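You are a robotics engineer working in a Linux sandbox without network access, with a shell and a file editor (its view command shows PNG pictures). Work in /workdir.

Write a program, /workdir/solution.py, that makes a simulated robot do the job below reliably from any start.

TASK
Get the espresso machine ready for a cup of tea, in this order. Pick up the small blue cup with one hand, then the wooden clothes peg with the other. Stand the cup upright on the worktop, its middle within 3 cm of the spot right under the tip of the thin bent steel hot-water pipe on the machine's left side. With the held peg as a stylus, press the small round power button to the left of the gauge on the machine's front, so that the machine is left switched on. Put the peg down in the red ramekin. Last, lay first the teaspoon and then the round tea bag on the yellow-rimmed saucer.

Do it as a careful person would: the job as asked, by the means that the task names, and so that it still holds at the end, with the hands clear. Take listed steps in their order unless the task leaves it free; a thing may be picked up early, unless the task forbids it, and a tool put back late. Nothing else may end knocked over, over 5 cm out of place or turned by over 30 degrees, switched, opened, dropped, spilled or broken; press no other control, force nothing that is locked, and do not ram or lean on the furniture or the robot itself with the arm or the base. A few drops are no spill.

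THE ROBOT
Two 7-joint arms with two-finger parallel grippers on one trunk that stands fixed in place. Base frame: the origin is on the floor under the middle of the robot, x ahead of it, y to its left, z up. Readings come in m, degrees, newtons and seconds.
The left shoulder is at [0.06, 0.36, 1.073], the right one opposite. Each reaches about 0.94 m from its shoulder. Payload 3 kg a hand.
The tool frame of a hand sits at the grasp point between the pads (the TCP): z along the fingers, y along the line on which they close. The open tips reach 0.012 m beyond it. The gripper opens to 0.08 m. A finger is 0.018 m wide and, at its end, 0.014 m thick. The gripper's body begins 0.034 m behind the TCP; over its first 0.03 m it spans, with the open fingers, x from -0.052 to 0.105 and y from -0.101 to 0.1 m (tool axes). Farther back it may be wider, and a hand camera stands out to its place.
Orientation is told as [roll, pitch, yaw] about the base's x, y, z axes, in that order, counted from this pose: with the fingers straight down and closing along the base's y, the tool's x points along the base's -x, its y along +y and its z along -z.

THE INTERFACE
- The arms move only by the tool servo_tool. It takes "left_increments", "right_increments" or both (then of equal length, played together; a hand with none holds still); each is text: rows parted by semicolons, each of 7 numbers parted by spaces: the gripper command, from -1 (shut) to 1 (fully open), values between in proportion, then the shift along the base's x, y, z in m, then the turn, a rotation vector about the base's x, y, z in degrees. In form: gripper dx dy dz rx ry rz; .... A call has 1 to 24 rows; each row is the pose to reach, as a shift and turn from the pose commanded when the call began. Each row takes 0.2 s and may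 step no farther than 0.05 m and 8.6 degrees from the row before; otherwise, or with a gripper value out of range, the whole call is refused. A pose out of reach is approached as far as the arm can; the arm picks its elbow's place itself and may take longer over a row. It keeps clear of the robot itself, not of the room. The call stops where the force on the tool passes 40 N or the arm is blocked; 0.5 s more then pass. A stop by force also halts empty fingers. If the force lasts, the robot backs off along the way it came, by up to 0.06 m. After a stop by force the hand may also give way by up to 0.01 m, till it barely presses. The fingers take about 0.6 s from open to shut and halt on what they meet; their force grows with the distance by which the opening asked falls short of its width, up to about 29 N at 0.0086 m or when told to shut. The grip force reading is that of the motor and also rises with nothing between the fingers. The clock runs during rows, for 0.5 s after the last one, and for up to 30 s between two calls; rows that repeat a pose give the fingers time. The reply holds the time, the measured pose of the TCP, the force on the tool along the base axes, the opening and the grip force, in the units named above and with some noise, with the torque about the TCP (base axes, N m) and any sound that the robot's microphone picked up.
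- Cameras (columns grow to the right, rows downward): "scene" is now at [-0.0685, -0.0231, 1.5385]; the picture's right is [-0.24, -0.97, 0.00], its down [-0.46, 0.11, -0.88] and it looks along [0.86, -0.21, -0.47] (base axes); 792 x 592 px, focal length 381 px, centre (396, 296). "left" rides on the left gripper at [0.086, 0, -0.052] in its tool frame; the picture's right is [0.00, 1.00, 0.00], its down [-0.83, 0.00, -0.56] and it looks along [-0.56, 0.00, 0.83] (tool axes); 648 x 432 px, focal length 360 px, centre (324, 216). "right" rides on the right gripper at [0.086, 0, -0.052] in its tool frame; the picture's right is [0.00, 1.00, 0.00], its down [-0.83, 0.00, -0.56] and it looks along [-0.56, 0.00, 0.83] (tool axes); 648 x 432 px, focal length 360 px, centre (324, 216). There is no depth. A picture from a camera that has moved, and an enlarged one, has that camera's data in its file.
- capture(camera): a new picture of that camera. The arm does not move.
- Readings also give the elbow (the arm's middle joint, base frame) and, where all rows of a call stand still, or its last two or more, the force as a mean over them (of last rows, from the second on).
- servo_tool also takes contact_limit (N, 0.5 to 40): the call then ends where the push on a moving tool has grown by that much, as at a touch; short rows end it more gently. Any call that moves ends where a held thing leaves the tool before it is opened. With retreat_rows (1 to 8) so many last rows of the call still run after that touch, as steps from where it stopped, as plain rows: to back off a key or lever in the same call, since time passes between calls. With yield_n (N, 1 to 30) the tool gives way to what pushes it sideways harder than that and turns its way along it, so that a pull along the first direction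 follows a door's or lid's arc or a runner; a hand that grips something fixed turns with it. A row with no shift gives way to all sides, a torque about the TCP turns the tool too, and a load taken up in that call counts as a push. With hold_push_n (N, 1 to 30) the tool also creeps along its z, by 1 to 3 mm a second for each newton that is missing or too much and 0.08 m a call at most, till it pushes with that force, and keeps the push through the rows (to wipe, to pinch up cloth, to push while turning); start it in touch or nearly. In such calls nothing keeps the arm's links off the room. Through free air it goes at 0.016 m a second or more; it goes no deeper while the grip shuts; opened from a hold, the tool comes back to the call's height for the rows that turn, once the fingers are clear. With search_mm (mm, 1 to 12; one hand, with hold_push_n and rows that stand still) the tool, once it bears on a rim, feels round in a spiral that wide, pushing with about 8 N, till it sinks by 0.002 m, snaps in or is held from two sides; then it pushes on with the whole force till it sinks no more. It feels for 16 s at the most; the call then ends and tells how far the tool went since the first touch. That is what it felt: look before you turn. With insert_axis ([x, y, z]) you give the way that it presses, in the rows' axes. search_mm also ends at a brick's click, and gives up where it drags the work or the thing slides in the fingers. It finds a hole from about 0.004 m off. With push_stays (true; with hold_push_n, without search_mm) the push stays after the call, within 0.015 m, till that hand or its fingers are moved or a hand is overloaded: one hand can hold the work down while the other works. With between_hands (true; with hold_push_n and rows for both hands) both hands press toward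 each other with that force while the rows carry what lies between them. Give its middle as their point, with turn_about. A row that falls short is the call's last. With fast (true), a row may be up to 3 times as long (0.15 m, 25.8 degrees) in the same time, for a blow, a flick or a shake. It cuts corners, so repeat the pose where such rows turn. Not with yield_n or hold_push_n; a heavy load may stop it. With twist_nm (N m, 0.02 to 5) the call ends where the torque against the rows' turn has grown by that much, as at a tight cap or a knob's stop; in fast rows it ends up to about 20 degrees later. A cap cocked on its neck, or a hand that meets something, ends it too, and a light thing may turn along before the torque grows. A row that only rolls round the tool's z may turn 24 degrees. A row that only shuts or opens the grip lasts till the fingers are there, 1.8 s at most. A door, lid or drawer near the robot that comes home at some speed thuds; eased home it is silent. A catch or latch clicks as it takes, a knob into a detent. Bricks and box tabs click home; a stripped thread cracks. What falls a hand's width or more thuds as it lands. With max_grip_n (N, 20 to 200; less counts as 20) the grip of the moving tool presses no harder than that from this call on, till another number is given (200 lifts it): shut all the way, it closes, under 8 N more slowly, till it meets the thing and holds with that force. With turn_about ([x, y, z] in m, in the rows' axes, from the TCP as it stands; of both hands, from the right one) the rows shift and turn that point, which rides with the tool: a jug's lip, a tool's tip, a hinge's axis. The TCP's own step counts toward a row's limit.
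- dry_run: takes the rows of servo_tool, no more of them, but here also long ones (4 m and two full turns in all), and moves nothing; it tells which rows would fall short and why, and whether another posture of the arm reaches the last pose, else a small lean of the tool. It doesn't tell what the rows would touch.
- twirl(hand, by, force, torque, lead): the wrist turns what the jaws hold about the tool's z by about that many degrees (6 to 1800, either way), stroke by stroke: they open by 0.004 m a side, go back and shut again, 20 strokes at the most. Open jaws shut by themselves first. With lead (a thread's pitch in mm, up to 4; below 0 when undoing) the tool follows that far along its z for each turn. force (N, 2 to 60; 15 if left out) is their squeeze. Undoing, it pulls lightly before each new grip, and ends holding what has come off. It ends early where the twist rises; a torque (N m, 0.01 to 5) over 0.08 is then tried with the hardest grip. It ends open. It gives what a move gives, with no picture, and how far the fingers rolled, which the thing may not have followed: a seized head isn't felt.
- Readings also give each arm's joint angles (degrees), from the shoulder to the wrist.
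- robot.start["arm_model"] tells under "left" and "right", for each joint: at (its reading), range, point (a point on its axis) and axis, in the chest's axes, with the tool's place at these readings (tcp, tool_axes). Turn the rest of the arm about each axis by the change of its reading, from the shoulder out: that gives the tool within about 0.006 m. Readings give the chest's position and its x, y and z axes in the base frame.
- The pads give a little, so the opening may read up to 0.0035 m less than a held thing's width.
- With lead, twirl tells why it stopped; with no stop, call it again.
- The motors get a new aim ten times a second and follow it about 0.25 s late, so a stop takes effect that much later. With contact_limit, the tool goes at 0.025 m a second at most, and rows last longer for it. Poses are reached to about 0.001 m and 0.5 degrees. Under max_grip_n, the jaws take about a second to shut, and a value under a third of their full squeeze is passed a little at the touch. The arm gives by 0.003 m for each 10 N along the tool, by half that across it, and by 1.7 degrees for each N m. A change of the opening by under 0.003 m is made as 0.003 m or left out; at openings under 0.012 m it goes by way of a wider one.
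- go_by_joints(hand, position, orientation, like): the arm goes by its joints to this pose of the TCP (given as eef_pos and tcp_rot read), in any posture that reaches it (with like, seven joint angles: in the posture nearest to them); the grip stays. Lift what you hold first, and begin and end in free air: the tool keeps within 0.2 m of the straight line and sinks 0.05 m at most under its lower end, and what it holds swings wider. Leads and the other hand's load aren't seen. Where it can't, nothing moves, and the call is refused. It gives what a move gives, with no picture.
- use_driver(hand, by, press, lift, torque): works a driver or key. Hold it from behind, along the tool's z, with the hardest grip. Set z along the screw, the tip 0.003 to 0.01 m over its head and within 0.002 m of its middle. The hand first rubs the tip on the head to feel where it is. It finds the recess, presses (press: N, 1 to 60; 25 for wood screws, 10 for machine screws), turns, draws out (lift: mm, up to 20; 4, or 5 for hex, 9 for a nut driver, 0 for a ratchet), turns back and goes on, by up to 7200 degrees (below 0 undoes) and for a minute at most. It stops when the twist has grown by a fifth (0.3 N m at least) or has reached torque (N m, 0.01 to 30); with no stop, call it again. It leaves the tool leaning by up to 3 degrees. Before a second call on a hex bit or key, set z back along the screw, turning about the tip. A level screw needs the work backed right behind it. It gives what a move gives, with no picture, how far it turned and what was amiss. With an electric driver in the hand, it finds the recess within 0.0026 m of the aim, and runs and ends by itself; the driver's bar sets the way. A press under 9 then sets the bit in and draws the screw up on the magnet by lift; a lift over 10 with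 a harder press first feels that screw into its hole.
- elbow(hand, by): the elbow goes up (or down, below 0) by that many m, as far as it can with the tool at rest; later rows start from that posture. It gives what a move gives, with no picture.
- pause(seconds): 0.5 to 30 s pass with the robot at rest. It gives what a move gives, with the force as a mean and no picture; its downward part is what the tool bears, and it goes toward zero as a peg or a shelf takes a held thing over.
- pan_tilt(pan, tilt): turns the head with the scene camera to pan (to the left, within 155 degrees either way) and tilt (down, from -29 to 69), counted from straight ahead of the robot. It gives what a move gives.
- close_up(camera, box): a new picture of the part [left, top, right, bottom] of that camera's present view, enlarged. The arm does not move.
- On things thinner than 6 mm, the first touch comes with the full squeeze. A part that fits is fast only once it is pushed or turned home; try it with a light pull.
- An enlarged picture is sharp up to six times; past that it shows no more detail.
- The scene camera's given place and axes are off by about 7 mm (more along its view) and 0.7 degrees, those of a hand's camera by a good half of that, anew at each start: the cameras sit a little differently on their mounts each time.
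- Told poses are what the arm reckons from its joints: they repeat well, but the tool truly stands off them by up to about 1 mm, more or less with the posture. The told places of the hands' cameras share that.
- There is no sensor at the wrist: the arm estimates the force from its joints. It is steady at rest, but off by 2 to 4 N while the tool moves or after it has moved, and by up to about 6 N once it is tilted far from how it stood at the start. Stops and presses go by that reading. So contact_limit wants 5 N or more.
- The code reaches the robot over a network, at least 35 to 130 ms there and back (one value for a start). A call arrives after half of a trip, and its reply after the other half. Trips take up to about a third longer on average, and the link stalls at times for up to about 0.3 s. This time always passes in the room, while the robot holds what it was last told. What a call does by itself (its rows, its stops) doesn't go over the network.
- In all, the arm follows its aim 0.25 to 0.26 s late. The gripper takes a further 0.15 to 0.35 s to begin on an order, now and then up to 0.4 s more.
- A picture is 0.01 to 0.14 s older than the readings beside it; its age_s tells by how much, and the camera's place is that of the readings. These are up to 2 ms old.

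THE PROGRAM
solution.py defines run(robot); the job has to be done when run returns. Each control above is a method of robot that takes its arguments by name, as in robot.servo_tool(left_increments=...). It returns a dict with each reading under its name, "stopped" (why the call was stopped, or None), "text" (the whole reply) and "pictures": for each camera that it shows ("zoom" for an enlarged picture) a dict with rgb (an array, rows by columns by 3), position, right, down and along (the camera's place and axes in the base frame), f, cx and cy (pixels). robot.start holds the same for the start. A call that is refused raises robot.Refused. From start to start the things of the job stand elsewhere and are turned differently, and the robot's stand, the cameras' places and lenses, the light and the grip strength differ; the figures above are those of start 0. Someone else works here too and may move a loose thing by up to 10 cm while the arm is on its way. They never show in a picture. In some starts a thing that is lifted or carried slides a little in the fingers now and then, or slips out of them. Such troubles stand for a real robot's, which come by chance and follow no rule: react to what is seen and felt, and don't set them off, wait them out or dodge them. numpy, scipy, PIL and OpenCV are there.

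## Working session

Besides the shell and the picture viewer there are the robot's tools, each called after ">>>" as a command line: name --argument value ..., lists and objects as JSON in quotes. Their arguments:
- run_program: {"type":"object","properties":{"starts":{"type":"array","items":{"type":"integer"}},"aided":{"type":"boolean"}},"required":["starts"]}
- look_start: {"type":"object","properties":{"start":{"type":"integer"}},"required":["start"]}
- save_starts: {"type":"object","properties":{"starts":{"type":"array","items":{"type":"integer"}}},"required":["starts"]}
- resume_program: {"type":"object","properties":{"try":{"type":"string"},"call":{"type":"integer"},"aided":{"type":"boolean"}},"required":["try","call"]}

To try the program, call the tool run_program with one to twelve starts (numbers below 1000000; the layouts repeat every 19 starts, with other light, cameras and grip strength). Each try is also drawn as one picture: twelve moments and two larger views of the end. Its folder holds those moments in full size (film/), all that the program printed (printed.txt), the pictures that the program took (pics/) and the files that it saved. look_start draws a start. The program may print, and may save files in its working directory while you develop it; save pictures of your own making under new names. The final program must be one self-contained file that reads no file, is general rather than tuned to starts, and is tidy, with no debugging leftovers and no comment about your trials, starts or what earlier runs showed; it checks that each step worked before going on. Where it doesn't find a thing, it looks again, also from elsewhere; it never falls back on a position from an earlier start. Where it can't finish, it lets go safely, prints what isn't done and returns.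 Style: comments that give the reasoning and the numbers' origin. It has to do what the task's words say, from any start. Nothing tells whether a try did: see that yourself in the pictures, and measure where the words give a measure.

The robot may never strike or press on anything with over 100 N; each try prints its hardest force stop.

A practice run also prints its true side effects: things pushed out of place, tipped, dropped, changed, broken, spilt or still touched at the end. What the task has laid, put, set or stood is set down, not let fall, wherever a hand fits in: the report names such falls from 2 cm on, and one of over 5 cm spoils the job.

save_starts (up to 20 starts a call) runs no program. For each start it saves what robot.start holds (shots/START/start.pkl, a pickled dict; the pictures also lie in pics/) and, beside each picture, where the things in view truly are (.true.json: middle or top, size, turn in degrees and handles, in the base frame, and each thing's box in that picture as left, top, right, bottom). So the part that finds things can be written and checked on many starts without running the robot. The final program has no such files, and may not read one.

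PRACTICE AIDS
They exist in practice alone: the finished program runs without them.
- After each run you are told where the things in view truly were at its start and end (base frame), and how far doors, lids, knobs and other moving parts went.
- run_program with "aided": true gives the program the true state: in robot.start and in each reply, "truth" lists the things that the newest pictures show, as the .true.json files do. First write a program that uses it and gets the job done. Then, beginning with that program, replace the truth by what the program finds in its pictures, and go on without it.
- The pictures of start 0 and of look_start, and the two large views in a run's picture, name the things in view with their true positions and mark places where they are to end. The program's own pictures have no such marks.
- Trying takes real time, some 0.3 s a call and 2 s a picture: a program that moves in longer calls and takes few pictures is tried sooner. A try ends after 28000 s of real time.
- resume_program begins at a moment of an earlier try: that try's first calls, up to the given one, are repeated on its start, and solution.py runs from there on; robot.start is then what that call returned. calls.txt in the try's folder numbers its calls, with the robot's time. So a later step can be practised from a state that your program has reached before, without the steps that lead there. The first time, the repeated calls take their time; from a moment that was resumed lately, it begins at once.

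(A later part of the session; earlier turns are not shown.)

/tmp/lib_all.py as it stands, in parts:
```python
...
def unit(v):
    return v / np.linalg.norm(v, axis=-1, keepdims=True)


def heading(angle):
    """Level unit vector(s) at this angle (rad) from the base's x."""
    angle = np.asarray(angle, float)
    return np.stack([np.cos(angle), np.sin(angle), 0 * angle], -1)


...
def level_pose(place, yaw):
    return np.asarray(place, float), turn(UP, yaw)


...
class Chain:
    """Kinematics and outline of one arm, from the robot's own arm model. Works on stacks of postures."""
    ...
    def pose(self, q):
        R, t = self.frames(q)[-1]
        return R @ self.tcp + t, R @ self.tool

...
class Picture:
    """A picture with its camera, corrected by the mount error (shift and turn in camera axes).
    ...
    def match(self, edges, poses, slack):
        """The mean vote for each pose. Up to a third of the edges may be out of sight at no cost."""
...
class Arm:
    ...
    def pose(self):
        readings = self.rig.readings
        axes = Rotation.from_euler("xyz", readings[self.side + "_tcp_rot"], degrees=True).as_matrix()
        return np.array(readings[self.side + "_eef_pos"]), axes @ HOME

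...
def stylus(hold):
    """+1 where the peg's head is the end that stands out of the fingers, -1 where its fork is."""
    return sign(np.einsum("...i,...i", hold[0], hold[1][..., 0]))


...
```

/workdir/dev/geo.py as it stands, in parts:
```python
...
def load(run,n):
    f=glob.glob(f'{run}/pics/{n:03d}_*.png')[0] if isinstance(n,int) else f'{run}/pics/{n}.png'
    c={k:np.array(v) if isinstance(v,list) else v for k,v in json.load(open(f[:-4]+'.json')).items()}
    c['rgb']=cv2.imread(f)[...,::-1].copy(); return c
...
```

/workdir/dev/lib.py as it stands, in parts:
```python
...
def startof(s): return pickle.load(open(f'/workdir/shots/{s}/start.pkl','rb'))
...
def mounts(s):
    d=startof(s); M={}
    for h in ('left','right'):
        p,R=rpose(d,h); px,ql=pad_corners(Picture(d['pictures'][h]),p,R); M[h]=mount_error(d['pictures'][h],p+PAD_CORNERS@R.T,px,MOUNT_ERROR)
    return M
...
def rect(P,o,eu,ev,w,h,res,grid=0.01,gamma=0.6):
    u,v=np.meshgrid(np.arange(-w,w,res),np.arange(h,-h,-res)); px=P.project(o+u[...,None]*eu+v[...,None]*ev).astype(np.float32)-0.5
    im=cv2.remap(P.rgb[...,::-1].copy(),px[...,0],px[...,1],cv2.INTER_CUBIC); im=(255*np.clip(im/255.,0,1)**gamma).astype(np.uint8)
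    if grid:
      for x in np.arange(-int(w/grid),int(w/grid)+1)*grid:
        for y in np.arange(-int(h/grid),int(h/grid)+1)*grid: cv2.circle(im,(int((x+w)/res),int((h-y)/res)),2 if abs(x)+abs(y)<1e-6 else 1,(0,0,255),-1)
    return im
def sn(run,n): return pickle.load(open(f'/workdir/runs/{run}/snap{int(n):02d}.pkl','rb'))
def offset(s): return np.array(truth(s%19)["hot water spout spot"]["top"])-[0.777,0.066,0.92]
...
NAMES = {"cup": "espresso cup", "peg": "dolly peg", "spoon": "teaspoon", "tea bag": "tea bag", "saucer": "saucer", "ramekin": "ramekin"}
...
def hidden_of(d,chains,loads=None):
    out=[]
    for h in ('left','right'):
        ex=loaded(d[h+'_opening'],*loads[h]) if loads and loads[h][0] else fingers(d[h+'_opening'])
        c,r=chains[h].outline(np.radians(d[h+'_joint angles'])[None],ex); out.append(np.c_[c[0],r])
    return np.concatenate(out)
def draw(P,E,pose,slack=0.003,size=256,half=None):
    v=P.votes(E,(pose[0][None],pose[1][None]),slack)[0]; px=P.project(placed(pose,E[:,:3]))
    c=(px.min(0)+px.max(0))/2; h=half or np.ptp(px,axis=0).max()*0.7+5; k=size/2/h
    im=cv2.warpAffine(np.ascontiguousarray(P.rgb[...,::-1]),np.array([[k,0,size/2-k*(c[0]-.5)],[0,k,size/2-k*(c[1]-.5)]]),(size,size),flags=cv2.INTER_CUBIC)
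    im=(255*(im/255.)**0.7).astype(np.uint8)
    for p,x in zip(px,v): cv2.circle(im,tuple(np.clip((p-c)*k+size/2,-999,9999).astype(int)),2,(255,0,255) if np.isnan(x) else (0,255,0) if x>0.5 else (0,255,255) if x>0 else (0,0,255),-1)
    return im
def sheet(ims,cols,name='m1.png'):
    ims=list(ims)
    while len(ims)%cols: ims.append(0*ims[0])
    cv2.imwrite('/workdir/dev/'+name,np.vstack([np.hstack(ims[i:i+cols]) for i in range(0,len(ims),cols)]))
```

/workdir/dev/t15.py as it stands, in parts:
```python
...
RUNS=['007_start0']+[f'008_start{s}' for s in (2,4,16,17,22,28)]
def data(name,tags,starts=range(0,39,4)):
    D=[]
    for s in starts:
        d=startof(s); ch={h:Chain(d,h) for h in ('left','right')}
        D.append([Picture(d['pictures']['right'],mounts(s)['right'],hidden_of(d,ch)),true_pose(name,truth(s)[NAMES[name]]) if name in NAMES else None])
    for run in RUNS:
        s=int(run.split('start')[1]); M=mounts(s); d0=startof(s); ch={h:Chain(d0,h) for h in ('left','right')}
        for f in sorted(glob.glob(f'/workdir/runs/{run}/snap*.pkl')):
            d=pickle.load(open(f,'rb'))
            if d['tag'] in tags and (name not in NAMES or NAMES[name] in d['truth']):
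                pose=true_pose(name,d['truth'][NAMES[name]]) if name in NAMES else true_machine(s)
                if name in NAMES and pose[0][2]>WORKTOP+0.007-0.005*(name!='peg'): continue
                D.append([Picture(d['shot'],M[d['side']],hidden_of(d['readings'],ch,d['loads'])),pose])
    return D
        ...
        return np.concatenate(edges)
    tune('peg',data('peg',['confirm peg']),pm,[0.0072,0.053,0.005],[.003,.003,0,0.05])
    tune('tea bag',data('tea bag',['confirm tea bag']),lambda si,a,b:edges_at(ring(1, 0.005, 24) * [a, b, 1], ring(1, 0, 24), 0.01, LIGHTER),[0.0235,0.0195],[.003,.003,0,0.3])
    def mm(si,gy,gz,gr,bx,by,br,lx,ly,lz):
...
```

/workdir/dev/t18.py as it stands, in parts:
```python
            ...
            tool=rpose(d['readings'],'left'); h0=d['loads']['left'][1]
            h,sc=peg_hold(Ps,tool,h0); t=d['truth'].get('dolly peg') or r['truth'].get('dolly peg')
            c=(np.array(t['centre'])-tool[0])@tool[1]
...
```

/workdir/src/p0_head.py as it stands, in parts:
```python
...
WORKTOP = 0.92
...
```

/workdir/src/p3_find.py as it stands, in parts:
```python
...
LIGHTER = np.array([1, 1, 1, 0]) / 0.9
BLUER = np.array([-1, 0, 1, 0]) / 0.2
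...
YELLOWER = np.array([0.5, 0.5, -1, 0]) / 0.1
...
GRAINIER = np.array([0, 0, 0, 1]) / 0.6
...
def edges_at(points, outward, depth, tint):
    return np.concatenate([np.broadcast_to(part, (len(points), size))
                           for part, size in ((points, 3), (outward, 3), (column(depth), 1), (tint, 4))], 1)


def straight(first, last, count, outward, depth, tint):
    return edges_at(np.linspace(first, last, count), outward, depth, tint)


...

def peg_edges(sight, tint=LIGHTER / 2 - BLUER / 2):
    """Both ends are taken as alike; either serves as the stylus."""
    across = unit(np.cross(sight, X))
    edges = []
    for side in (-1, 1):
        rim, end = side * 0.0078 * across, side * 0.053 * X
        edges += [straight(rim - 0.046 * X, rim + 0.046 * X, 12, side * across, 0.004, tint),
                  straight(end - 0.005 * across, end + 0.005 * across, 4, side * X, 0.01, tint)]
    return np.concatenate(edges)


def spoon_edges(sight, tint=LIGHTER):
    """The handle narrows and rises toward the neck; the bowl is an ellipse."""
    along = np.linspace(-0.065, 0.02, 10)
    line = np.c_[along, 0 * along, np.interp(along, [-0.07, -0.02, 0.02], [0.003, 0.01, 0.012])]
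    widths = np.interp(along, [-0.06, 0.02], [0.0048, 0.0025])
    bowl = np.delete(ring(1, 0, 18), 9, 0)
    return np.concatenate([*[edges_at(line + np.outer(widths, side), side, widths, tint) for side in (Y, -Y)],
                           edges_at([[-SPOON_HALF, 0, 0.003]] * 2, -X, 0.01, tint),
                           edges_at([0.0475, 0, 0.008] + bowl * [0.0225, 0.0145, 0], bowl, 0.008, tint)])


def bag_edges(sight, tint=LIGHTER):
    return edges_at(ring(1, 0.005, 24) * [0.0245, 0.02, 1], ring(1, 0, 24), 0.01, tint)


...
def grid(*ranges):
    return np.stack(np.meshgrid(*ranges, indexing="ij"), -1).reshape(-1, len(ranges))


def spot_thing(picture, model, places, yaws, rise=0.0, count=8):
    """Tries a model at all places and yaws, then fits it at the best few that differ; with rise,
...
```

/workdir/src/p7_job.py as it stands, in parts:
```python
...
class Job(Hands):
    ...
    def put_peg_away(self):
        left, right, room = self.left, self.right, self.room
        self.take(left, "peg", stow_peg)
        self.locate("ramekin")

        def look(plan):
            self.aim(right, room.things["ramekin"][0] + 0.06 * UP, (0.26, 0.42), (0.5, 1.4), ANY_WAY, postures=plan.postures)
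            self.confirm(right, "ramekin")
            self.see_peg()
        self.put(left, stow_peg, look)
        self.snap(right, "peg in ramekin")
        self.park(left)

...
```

View /workdir/dev/m1.png

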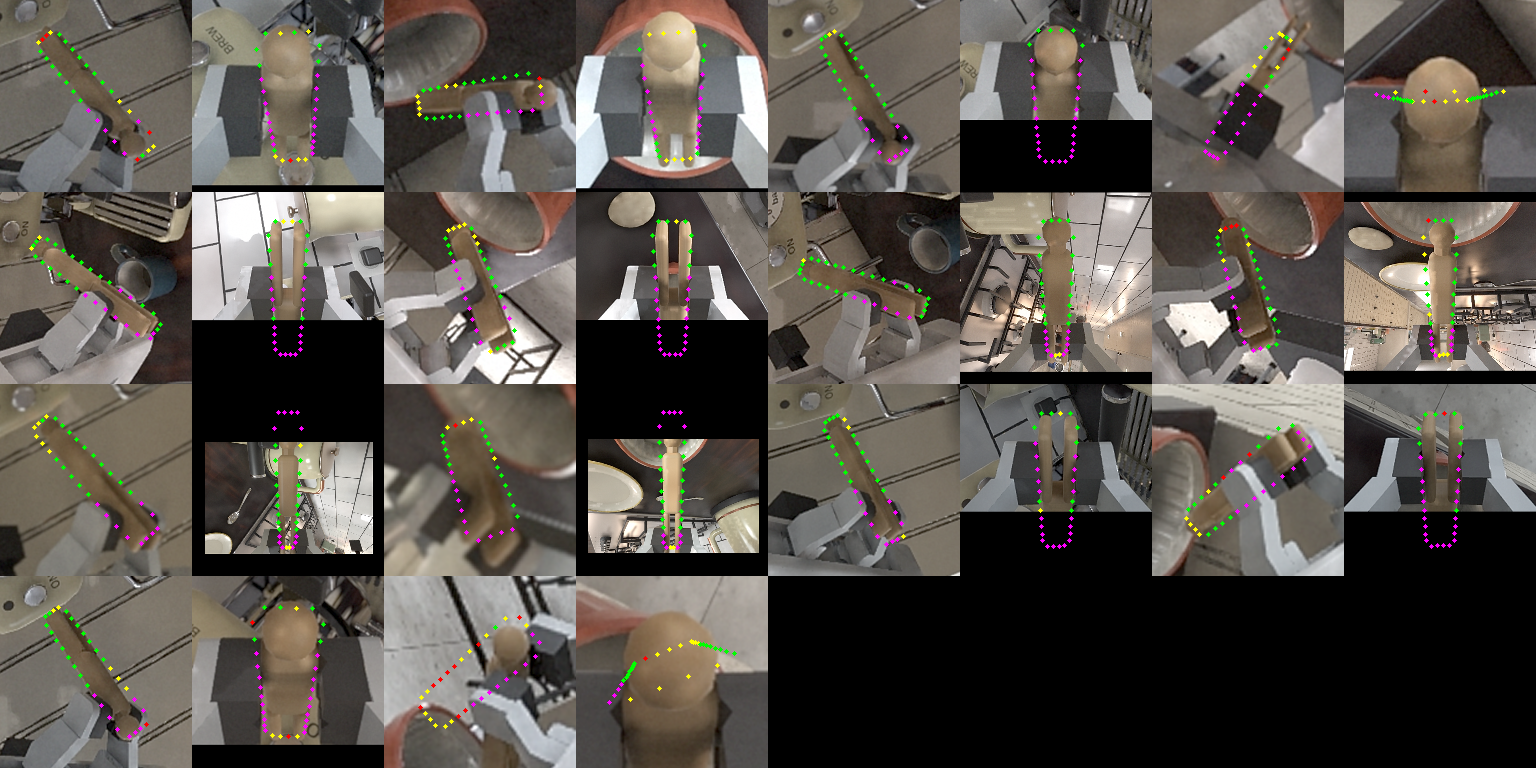

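```bash
cd /workdir/dev; cat > t19.py <<'E'
from t15 import *
ims=[]
for s in (14,26,0,2,22,33):
    d=startof(s); off=offset(s); M=mounts(s)
    for h in ('right','left'):
        P=Picture(d['pictures'][h],M[h]); P.rgb=P.rgb.astype(np.float32)
        im=rect(P,np.array([0.67,0.235,0.92])+off,X,Y,0.2,0.08,0.4/760,0.02)[:300,:760:].copy(); cv2.putText(im,f'{s} {h}',(3,14),0,0.5,(0,255,255)); ims.append(cv2.resize(im,None,fx=.66,fy=.66,interpolation=cv2.INTER_AREA))
ims=ims[0:6:2]+ims[1:6:2]+ims[6::2]+ims[7::2]
sheet(ims,3)
E
python3 t19.py
```

```text
(no output)
```

View /workdir/dev/m1.png

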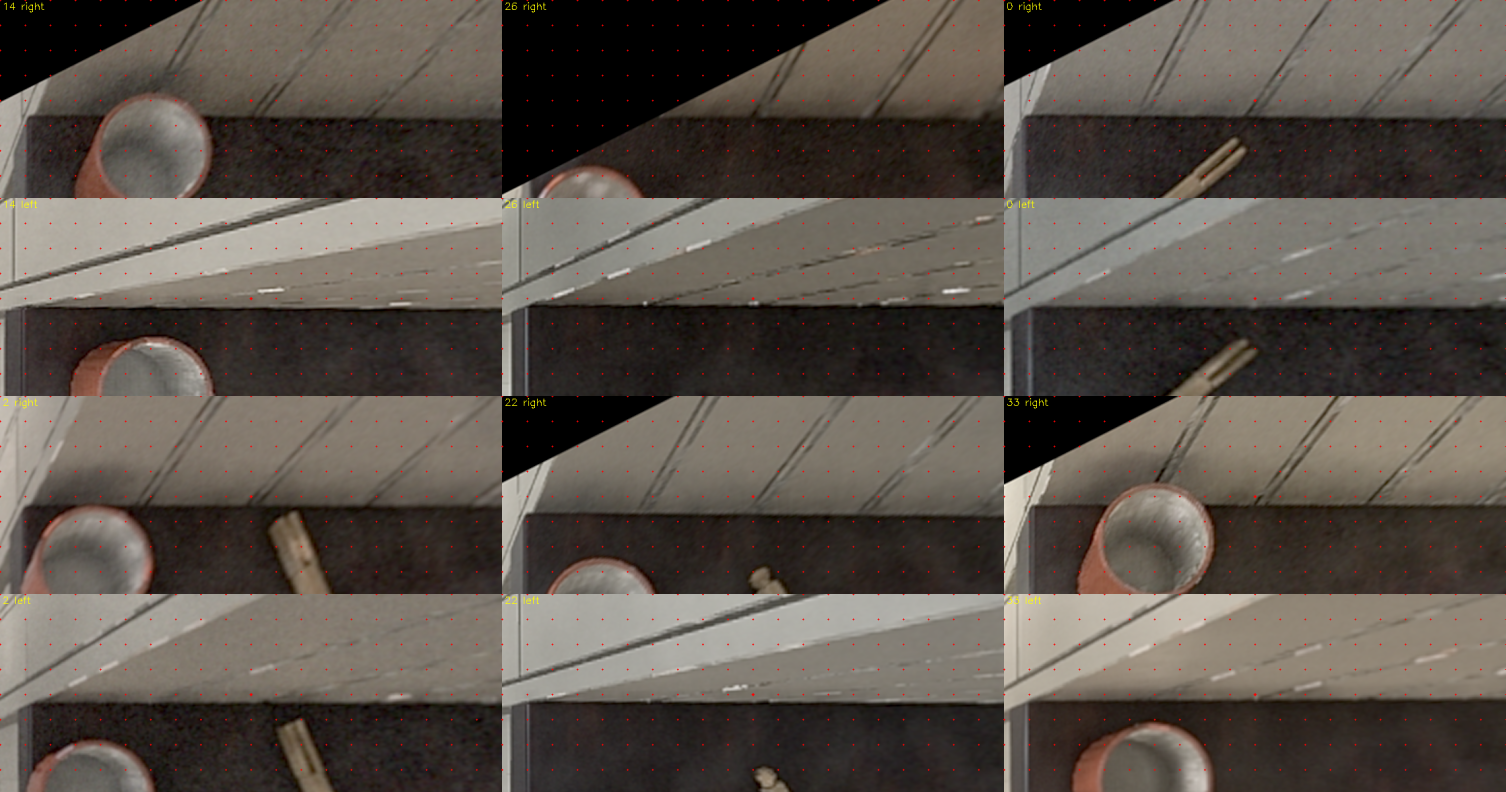

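```bash
cd /workdir; python3 - <<'E'
s=open('src/p3_find.py').read()
i=s.index('def peg_edges('); j=s.index('def spoon_edges(')
s=s[:i]+'''def peg_edges(sight, tint=LIGHTER / 2 - BLUER / 2):
    """A rod with round ends. Both ends are taken as alike; either serves as the stylus."""
    across = unit(np.cross(sight, X))
    arc = heading([-0.9, -0.45, 0.45, 0.9]) @ [np.cross(across, sight), across, sight]
    edges = []
    for side in (-1, 1):
        rim = side * 0.0078 * across
        edges += [straight(rim - 0.046 * X, rim + 0.046 * X, 12, side * across, 0.004, tint),
                  edges_at(side * (0.048 * X + 0.007 * arc), side * arc, 0.01, tint)]
    return np.concatenate(edges)


'''+s[j:]
open('src/p3_find.py','w').write(s)
E
cd dev; cat > t20.py <<'E'
from t15 import *
def border(picture,first, last, outward, offsets):
    edges = straight(np.r_[first, WORKTOP], np.r_[last, WORKTOP], 40, outward, 1, -LIGHTER)
    poses = level_pose(np.outer(offsets, np.abs(outward)), 0 * offsets)
    scores = sum(picture.match(edges, poses, slack) for slack in (0.002, 0.005, 0.012, 0.025)) / 4
    return offsets[scores.argmax()],scores.max()
r=[]
for s in range(39):
    d=startof(s); ch={h:Chain(d,h) for h in ('left','right')}; off=offset(s)
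    P=Picture(d['pictures']['left'],mounts(s)['left'],hidden_of(d,ch))
    w,sc=border(P,[0.515+off[0],0],[0.75+off[0],0],Y,np.arange(0,0.5,0.001)); r.append((1000*(w-off[1]),sc))
r=np.array(r); print(r[:,0].round(),r[:,0].mean(),r[:,1].min())
ims=[]
for run in RUNS:
    s=int(run.split('start')[1]); M=mounts(s); d0=startof(s); ch={h:Chain(d0,h) for h in ('left','right')}; off=offset(s)
    S=[pickle.load(open(f,'rb')) for f in sorted(glob.glob(f'/workdir/runs/{run}/snap*.pkl'))]
    for i,d in enumerate(S):
        P=Picture(d['shot'],M[d['side']],hidden_of(d['readings'],ch,d['loads'])); T=d['truth']
        if d['tag']=='confirm peg':
            x=T['dolly peg']['centre'][0]; w,sc=border(P,[x-0.06,0],[x+0.06,0],Y,np.arange(0.2,0.26,0.0005)+off[1]); print(run,'wall',round(w-off[1],4),round(sc,2))
        def go(model,places,yaws,name,rise=0.003):
            F=spot_thing(P,model,places,yaws,rise); t=T.get(NAMES[name]); sc,pose=F[0]
            print(run,i+1,d['tag'],name,'%.2f'%sc,None if t is None else ((1000*(pose[0]-t['centre'])).round(),t.get('tilt'),t['centre'][2]))
            im=draw(P,model(unit(P.position-pose[0])@pose[1]),pose,0.002,192); cv2.putText(im,f'{s} {i+1} {sc:.2f}',(3,14),0,0.5,(0,255,255)); ims.append(im)
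        if d['tag'] in('peg in ramekin','end') and 'ramekin' in T:
            c=T['ramekin']['centre']; g=np.arange(-0.03,0.031,0.004); go(leaning_peg_edges,grid(g+c[0],g+c[1],[0.96]),np.arange(48)*np.pi/24,'peg')
        if 'saucer' in T and (d['tag']=='end' or d['tag']=='confirm spoon' and S[i-1]['tag']=='down'):
            c=T['saucer']['centre']; g=np.arange(-0.05,0.051,0.004); go(lambda si:spoon_edges(si,GRAINIER),grid(g+c[0],g+c[1],[0.93]),np.arange(56)*np.pi/28,'spoon')
        if 'saucer' in T and s==0 and (d['tag']=='end' or d['tag']=='confirm tea bag' and S[i-1]['tag']=='down'):
            c=T['saucer']['centre']; g=np.arange(-0.05,0.051,0.004); go(lambda si:bag_edges(si,YELLOWER-LIGHTER),grid(g+c[0],g+c[1],[0.926]),np.arange(4)*np.pi/4,'tea bag',0)
sheet(ims,8)
E
python3 t20.py
```

```text
[230. 228. 231. 226. 230. 225. 230. 227. 228. 231. 233. 225. 230. 228. 230. 227. 231. 230. 230. 231. 231. 230. 231. 227. 231. 231. 231. 231. 230. 228. 228. 230. 230. 234. 232. 231. 230. 231. 232.] 229.74358974358975 0.9984510421752929
007_start0 wall 0.228 0.99
007_start0 21 peg in ramekin peg 0.89 (array([ 39., -20.,  -8.]), 35, 0.96)
007_start0 27 confirm spoon spoon 0.64 (array([ 1., -4., -8.]), 9, 0.94)
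007_start0 33 confirm tea bag tea bag 0.77 (array([-1.,  0., -7.]), None, 0.933)
007_start0 34 end peg 0.73 (array([ -1.,  12., -10.]), 35, 0.96)
007_start0 34 end spoon 0.52 (array([ 47., -73., -10.]), 7, 0.939)
007_start0 34 end tea bag 0.79 (array([ 1.,  4., -7.]), None, 0.933)
008_start2 wall 0.2315 0.86
008_start2 21 peg in ramekin peg 0.71 (array([ 15., -22.,  31.]), 32, 0.959)
008_start2 27 confirm spoon spoon 0.70 (array([-25., -30.,  -8.]), 6, 0.94)Traceback (most recent call last):
  File "/workdir/dev/t20.py", line 26, in <module>
    c=T['ramekin']['centre']; g=np.arange(-0.03,0.031,0.004); go(leaning_peg_edges,grid(g+c[0],g+c[1],[0.96]),np.arange(48)*np.pi/24,'peg')
                                                              ~~^^^^^^^^^^^^^^^^^^^^^^^^^^^^^^^^^^^^^^^^^^^^^^^^^^^^^^^^^^^^^^^^^^^^^^^^^^^
  File "/workdir/dev/t20.py", line 22, in go
    F=spot_thing(P,model,places,yaws,rise); t=T.get(NAMES[name]); sc,pose=F[0]
                                                                          ~^^^
IndexError: list index out of range
```

View /workdir/dev/m1.png

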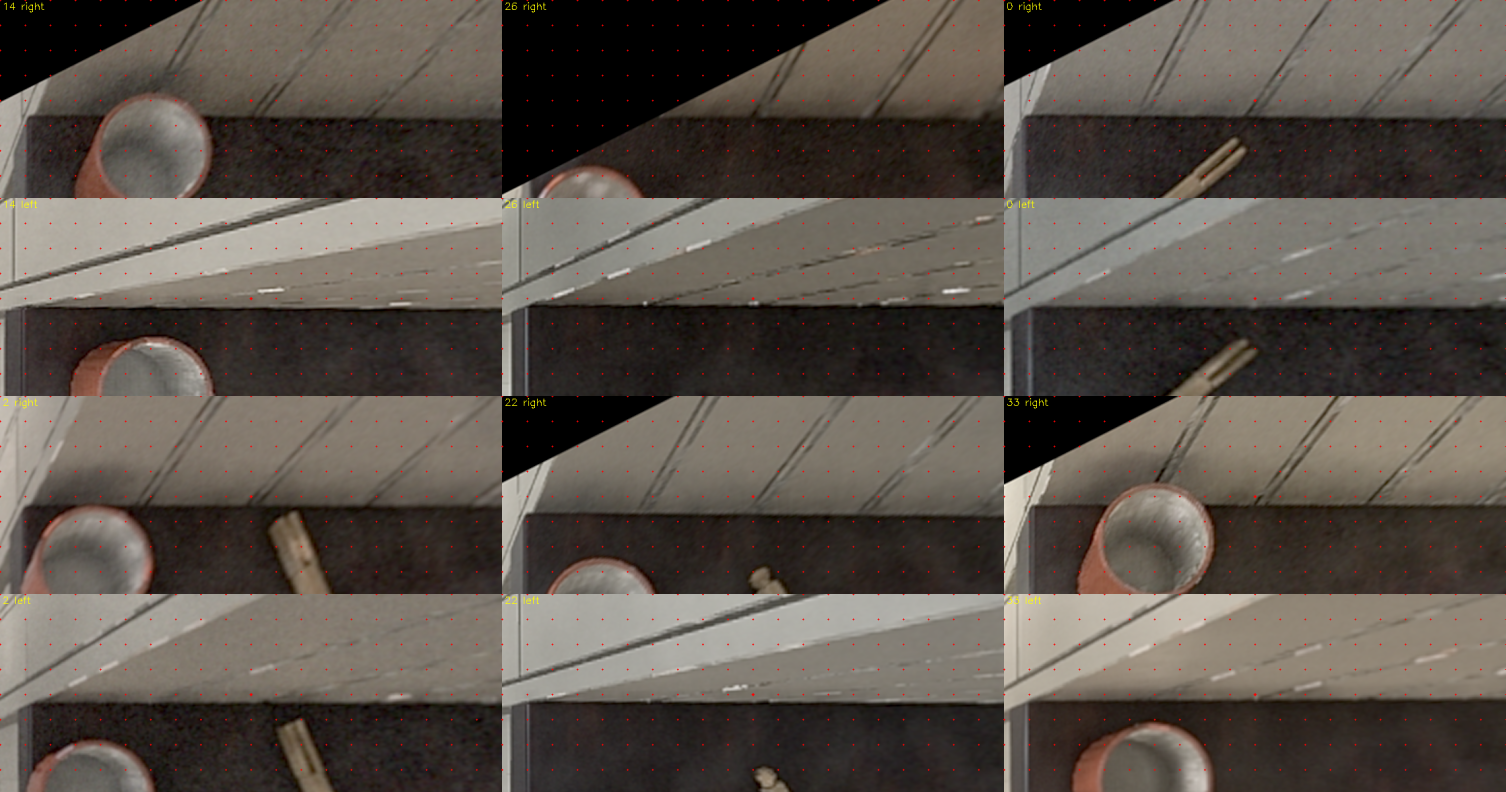

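```bash
cd /workdir; sed -i 's/^WARMER = .*/TANNER = np.array([-0.4, 1.4, -1, 0]) \/ 0.12      # yellower, where red counts for nothing/; s/WARMER/TANNER/' src/p3_find.py; cd dev; sed -i 's/; sc,pose=F\[0\]/\n            if not F: return\n            sc,pose=F[0]/; s/^for s in range(39)/for s in range(1)/; s/def go(model,places,yaws,name,rise=0.003)/def go(model,places,yaws,name,rise=0.0)/; s/\[0.93\]/[0.932]/' t20.py; python3 t20.py | grep -v wall | cut -c1-110
```

```text
[230.] 230.0 0.9995256900787353
007_start0 21 peg in ramekin peg 0.69 (array([-20.,   8.,   0.]), 35, 0.96)
007_start0 27 confirm spoon spoon 0.64 (array([ 1., -4., -8.]), 9, 0.94)
007_start0 33 confirm tea bag tea bag 0.77 (array([-1.,  0., -7.]), None, 0.933)
007_start0 34 end peg 0.72 (array([-1.,  5.,  0.]), 35, 0.96)
007_start0 34 end spoon 0.53 (array([ 47., -73.,  -7.]), 7, 0.939)
007_start0 34 end tea bag 0.79 (array([ 1.,  4., -7.]), None, 0.933)
008_start2 21 peg in ramekin peg 0.70 (array([ 37., -20.,   1.]), 32, 0.959)
008_start2 27 confirm spoon spoon 0.72 (array([ 0., -3., -8.]), 6, 0.94)
008_start2 34 end peg 0.15 (array([ 30., -44.,   1.]), 32, 0.959)
008_start2 34 end spoon 0.79 (array([-1.,  2., -8.]), 6, 0.94)
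008_start4 23 peg in ramekin peg 0.78 (array([-13.,   5.,   1.]), 37, 0.959)
008_start4 29 confirm spoon spoon 0.86 (array([ 2., -1., -8.]), 6, 0.94)
008_start4 36 end peg 0.57 (array([ 2., -2.,  1.]), 37, 0.959)
008_start4 36 end spoon 0.53 (array([-25.,  46.,  -8.]), 6, 0.94)
008_start16 21 peg in ramekin peg 0.82 (array([-21.,  -9.,   1.]), 37, 0.959)
008_start17 21 peg in ramekin peg 0.74 (array([-16.,   1.,   0.]), 39, 0.96)
008_start17 27 confirm spoon spoon 0.73 (array([-1., -4., -8.]), 6, 0.94)
008_start17 34 end peg 0.67 (array([ 2., -6.,  0.]), 39, 0.96)
008_start17 34 end spoon 0.58 (array([ -8., -51.,  -8.]), 6, 0.94)
008_start22 23 peg in ramekin peg 0.79 (array([-17.,  16.,   0.]), 38, 0.96)
008_start22 29 confirm spoon spoon 0.59 (array([ 15., -52.,  -8.]), 6, 0.94)
008_start22 36 end peg 0.32 (array([32.,  7.,  0.]), 38, 0.96)
008_start22 36 end spoon 0.77 (array([ 0.,  1., -8.]), 6, 0.94)
008_start28 21 peg in ramekin peg 0.68 (array([ 1., -2.,  1.]), 33, 0.959)
008_start28 27 confirm spoon spoon 0.72 (array([ 0.,  0., -8.]), 6, 0.94)
008_start28 34 end peg 0.37 (array([ 16., -17.,   1.]), 33, 0.959)
008_start28 34 end spoon 0.54 (array([ 24., -52.,  -8.]), 6, 0.94)
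```

View /workdir/dev/m1.png

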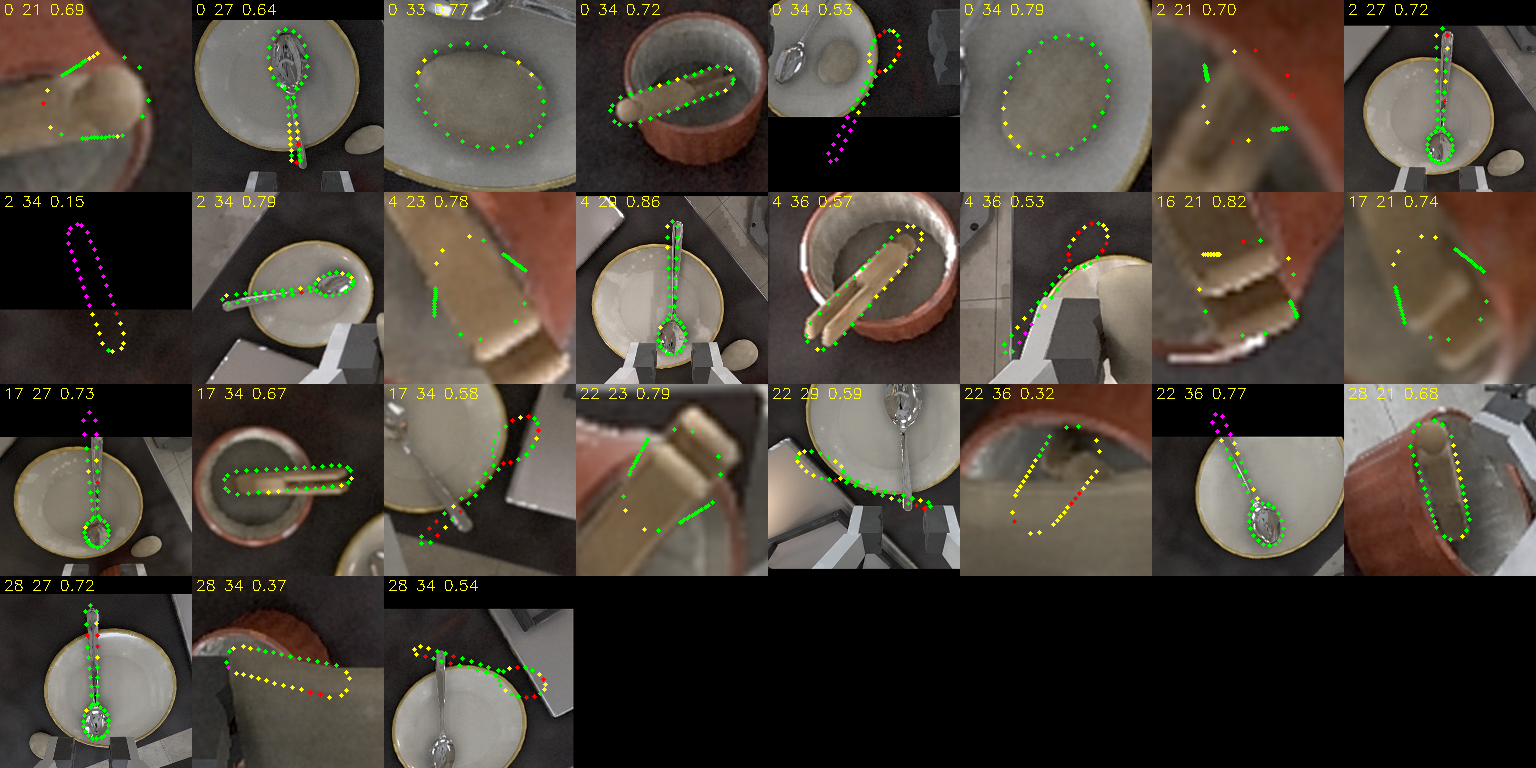

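```bash
cd /workdir; grep -h -B2 -A0 SETBACK runs/008_start4/printed.txt runs/008_start22/printed.txt | cut -c1-420; cat dev/fake.py; grep -h SLID runs/00[78]*/printed.txt | cut -c1-100 | head -30
```

```text
STEP switch on 59.8
  plan left press the button [ 0.187 -0.062 -1.437] gap 0.0250 q [13. 69. 53. 36.  4. 14. 34.] 0.5s
SETBACK switch on: go_by_joints was refused: it found no way there; nothing moved , 119.9, 0.1, 110.2, 69.2]
--
STEP peg away 82.5
  plan left put the peg down [-2.234  0.661 -0.043] gap 0.0083 q [ 23.  48.  31.  69. -65.  85. -64.] 0.6s
SETBACK peg away: go_by_joints was refused: it found no way there; nothing moved ]
--
  plan left take the peg [ 0.663  0.025 -0.042 -0.013 -0.155  0.226  0.039 -0.03  -1.313 -2.962  0.651 -0.052] gap 0.0176 q [ 59.  65. -70.  79.  63.  76. 101.] 4.7s
  plan right make room [ 0.748 -0.085  0.961  0.845  0.046  0.016] gap 0.0406 q [  17.   35.   -7.   85.   60.   66. -105.] 0.8s
SETBACK take peg: the left arm finds no free way 7, 64.9, -104.6]
--
head pan, tilt: [-0.2, 25.9]
  plan left take the peg [ 0.545  0.019  0.    -0.01  -0.122  1.    -0.031  0.062 -1.049 -2.418  0.755 -0.088] gap 0.0148 q [ 60.  66. -72.  78.  62.  78. 103.] 2.5s
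SETBACK take peg: the left arm finds no free way 7, 64.9, -104.6]
# kinematic stand-in for the robot
import sys,pickle,json,glob,time
src=''.join(open(f).read()+'\n\n' for f in sorted(glob.glob('/workdir/src/p*.py')))+open('/workdir/dev/stub.py').read()
open('/tmp/all.py','w').write(src); exec(compile(src,'/tmp/all.py','exec')); SAVE=False
class Fake:
    class Refused(Exception): pass
    def __init__(s,n):
        s.start=st=pickle.load(open(f'/workdir/shots/{n}/start.pkl','rb')); T={}
        for c in ['scene','left','right']:
            for t in json.load(open(f'/workdir/shots/{n}/pics/000_{c}.true.json'))['things']: T[t['name']]=t
        st['truth']=list(T.values()); s.ch={h:Chain(st,h) for h in('left','right')}
        s.q={h:np.radians(st[h+'_joint angles']) for h in s.ch}; s.op={h:0.08 for h in s.ch}; s.t=0; s.hops=0
    def reply(s):
        r=dict(stopped=None,text='',time_s=round(s.t,1))
        for h in s.ch:
            p,R=s.ch[h].pose(s.q[h]); r[h+'_eef_pos']=p; r[h+'_tcp_rot']=Rotation.from_matrix(R@HOME).as_euler('xyz',degrees=True); r[h+'_joint angles']=np.degrees(s.q[h]); r[h+'_opening']=s.op[h]; r[h+'_ft_force']=[0,0,0]; r[h+'_grip_force']=0; r[h+'_moment']=[0,0,0]
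        return r
    def go_by_joints(s,hand,position,orientation,like):
        s.t+=0.8+np.abs(np.array(like)-np.degrees(s.q[hand])).max()/38; s.q[hand]=np.radians(like); s.hops+=1; return s.reply()
    def servo_tool(s,**k):
        for h in s.ch:
            if h+'_increments' in k:
                rows=np.array([r.split() for r in k[h+'_increments'].split(';')],float); p,R=s.ch[h].pose(s.q[h]); q=s.q[h][None]
                for r in rows: q,m=s.ch[h].solve((p+r[1:4])[None],(turn(np.radians(r[4:]),1.0)@R)[None],q,5); s.t+=0.2
                if m[0]>0.002: print('   SHORT',m)
                s.q[h]=q[0]; o=(rows[-1,0]+1)*0.04
                s.op[h]=o if o>0.02 else (s.op[h] if s.shut.get(h) else 0.056 if s.op[h]>0.07 else 0.01); s.shut[h]=o<=0.02
        return s.reply()
    shut={}
    def capture(s,camera,box=None):
        p,R=s.ch[camera].pose(s.q[camera]); A=R@CAMERA_AXES
        sh=dict(rgb=np.zeros((432,648,3)),position=p+R@CAMERA_AT,right=A[:,0],down=A[:,1],along=A[:,2],f=360,cx=324,cy=216)
        return dict(pictures={camera:sh,'zoom':sh},truth=[])
    close_up=capture
if __name__=='__main__':
    for n in sys.argv[1:]:
        t=time.time(); print('=====',n); f=Fake(int(n)); run(f); print('hops',f.hops,'cpu %.0f'%(time.time()-t))
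   SLID 9 cup at spot peg tool mm [-2.5  0.3  1.7] 15 open 0.0132
   SLID 10 down peg tool mm [-2.4  0.2  1.7] 15 open 0.0132
   SLID 11 confirm cup peg tool mm [-2.4  0.3  1.5] 15 open 0.0132
   SLID 12 machine peg tool mm [-3.3 -0.2  2. ] 38 open 0.0132
   SLID 13 machine zoom peg tool mm [-2.7  0.4  1.5] 38 open 0.0132
   SLID 14 peg own peg tool mm [-2.7  0.4  1.5] 38 open 0.0132
   SLID 15 machine peg tool mm [-2.8 -0.1  1.2] 38 open 0.0132
   SLID 16 machine zoom peg tool mm [-2.8 -0.1  1.2] 38 open 0.0132
   SLID 17 peg own peg tool mm [-2.8  0.6  2. ] 38 open 0.0132
   SLID 18 confirm ramekin peg tool mm [-3.2 -0.4  1.8] 49 open 0.0132
   SLID 19 peg own peg tool mm [-3.2 -0.4  1.8] 49 open 0.0132
   SLID 20 down peg tool mm [-3.7  0.3  0.5] 46 open 0.0132
   SLID 14 machine peg tool mm [-0.3  0.2  3.2] 48 open 0.0133
   SLID 15 machine zoom peg tool mm [-0.3  0.2  3.2] 48 open 0.0133
   SLID 16 peg own peg tool mm [-0.3  0.2  3.2] 48 open 0.0133
   SLID 17 machine peg tool mm [-0.5  0.3  3. ] 48 open 0.0133
   SLID 18 machine zoom peg tool mm [-0.5  0.3  3. ] 48 open 0.0133
   SLID 19 peg own peg tool mm [-0.5  0.3  3. ] 48 open 0.0133
   SLID 20 confirm ramekin peg tool mm [-0.4  0.2  3. ] 42 open 0.0133
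   SLID 21 peg own peg tool mm [-0.4  0.2  3. ] 42 open 0.0133
   SLID 6 confirm peg cup tool mm [ 0.9  2.9 -0.4] 3 open 0.0583
   SLID 7 grasp cup tool mm [-0.   2.9  0. ] 3 open 0.0583
   SLID 9 cup at spot cup tool mm [0.5 2.9 0.6] 3 open 0.0583
   SLID 10 down cup tool mm [0.7 2.7 0.9] 2 open 0.0583
   SLID 14 peg own peg tool mm [ 1.6 -0.4  2. ] 38 open 0.013
```

```bash
cd /workdir; grep -A6 "SETBACK switch on\|SETBACK peg away" runs/008_start4/printed.txt | cut -c1-200; grep -n -i -B2 -A2 "refus" runs/008_start4/calls.txt | cut -c1-200 | head -30; cat > dev/t21.py <<'E'
from lib import *
for n in range(9,24):
    d=sn('008_start4',n); r=d['readings']; print(n,d['tag'],r['time_s'],'L',np.round(r['left_joint angles']),'R',np.round(r['right_joint angles']))
print(startof(4)['arm_model']['left']['range'])
E
cd dev; python3 t21.py
```

```text
SETBACK switch on: go_by_joints was refused: it found no way there; nothing moved , 119.9, 0.1, 110.2, 69.2]
right_elbow: [-0.1288, -0.361, 1.3399]
chest position: [0.0001, -0.0001, 1.0731]
chest axes: [[1.0, 0.0, 0.0], [0.0, 1.0, 0.0], [0.0, 0.0, 1.0]]
head pan, tilt: [-9.3, 34.2]
  plan left press the button [ 0.206 -0.13  -1.448] gap 0.0236 q [18. 64. 38. 36. 31. 15. 17.] 0.6s
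PRESS -0.002 None -0.3 -0.0021 None [-0.52, -0.49, 0.21]
--
SETBACK peg away: go_by_joints was refused: it found no way there; nothing moved ]
left joints allow a turn about the tool's z of: [270.0, -110.0]
chest position: [0.0001, -0.0001, 1.0731]
chest axes: [[1.0, 0.0, 0.0], [0.0, 1.0, 0.0], [0.0, 0.0, 1.0]]
head pan, tilt: [-9.3, 34.2]
  plan left put the peg down [ 1.058  0.653 -0.046] gap 0.0083 q [-2. 52. 46. 76.  8. 62. 87.] 1.1s
STEP spoon 105.2
9 cup at spot 44.0 L [ 45.  19. -10. 127.  41. -16.  54.] R [24. 41. -7. 81. 96. 35. 70.]
10 down 49.5 L [ 45.  19. -10. 127.  41. -16.  54.] R [26. 55. -6. 63. 92. 32. 78.]
11 confirm cup 54.2 L [ 45.  19. -10. 127.  41. -16.  54.] R [23. 41. -5. 81. 95. 35. 69.]
12 recover 63.9 L [23. 48. 31. 64. 16. 10. 47.] R [  0. -50.  -0. 120.   0. 110.  69.]
13 machine 75.8 L [18. 61. 38. 42. 33. 11. 16.] R [   5.   17.    3.   78.   40.   40. -157.]
14 machine zoom 75.8 L [18. 61. 38. 42. 33. 11. 16.] R [   5.   17.    3.   78.   40.   40. -157.]
15 peg own 75.8 L [18. 61. 38. 42. 33. 11. 16.] R [   5.   17.    3.   78.   40.   40. -157.]
16 machine 82.5 L [18. 61. 38. 42. 33. 10. 16.] R [   5.   17.    3.   78.   40.   40. -156.]
17 machine zoom 82.5 L [18. 61. 38. 42. 33. 10. 16.] R [   5.   17.    3.   78.   40.   40. -156.]
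18 peg own 82.5 L [18. 61. 38. 42. 33. 10. 16.] R [   5.   17.    3.   78.   40.   40. -156.]
19 recover 82.5 L [18. 61. 38. 42. 33. 10. 16.] R [   5.   17.    3.   78.   40.   40. -156.]
20 confirm ramekin 93.0 L [ 0. 48. 45. 73. 10. 66. 90.] R [  -0.    0.    2.  118.   49.   54. -151.]
21 peg own 93.0 L [ 0. 48. 45. 73. 10. 66. 90.] R [  -0.    0.    2.  118.   49.   54. -151.]
22 down 96.9 L [-1. 51. 44. 76. 10. 62. 86.] R [   0.    0.    2.  118.   49.   54. -151.]
23 peg in ramekin 100.4 L [ 1. 48. 44. 72. 11. 66. 90.] R [   0.    0.    2.  118.   49.   54. -151.]
[[-164.0, 164.0], [-99.0, 99.0], [-164.0, 164.0], [6.0, 174.0], [-164.0, 164.0], [-33.0, 179.0], [-209.0, 119.0]]
```

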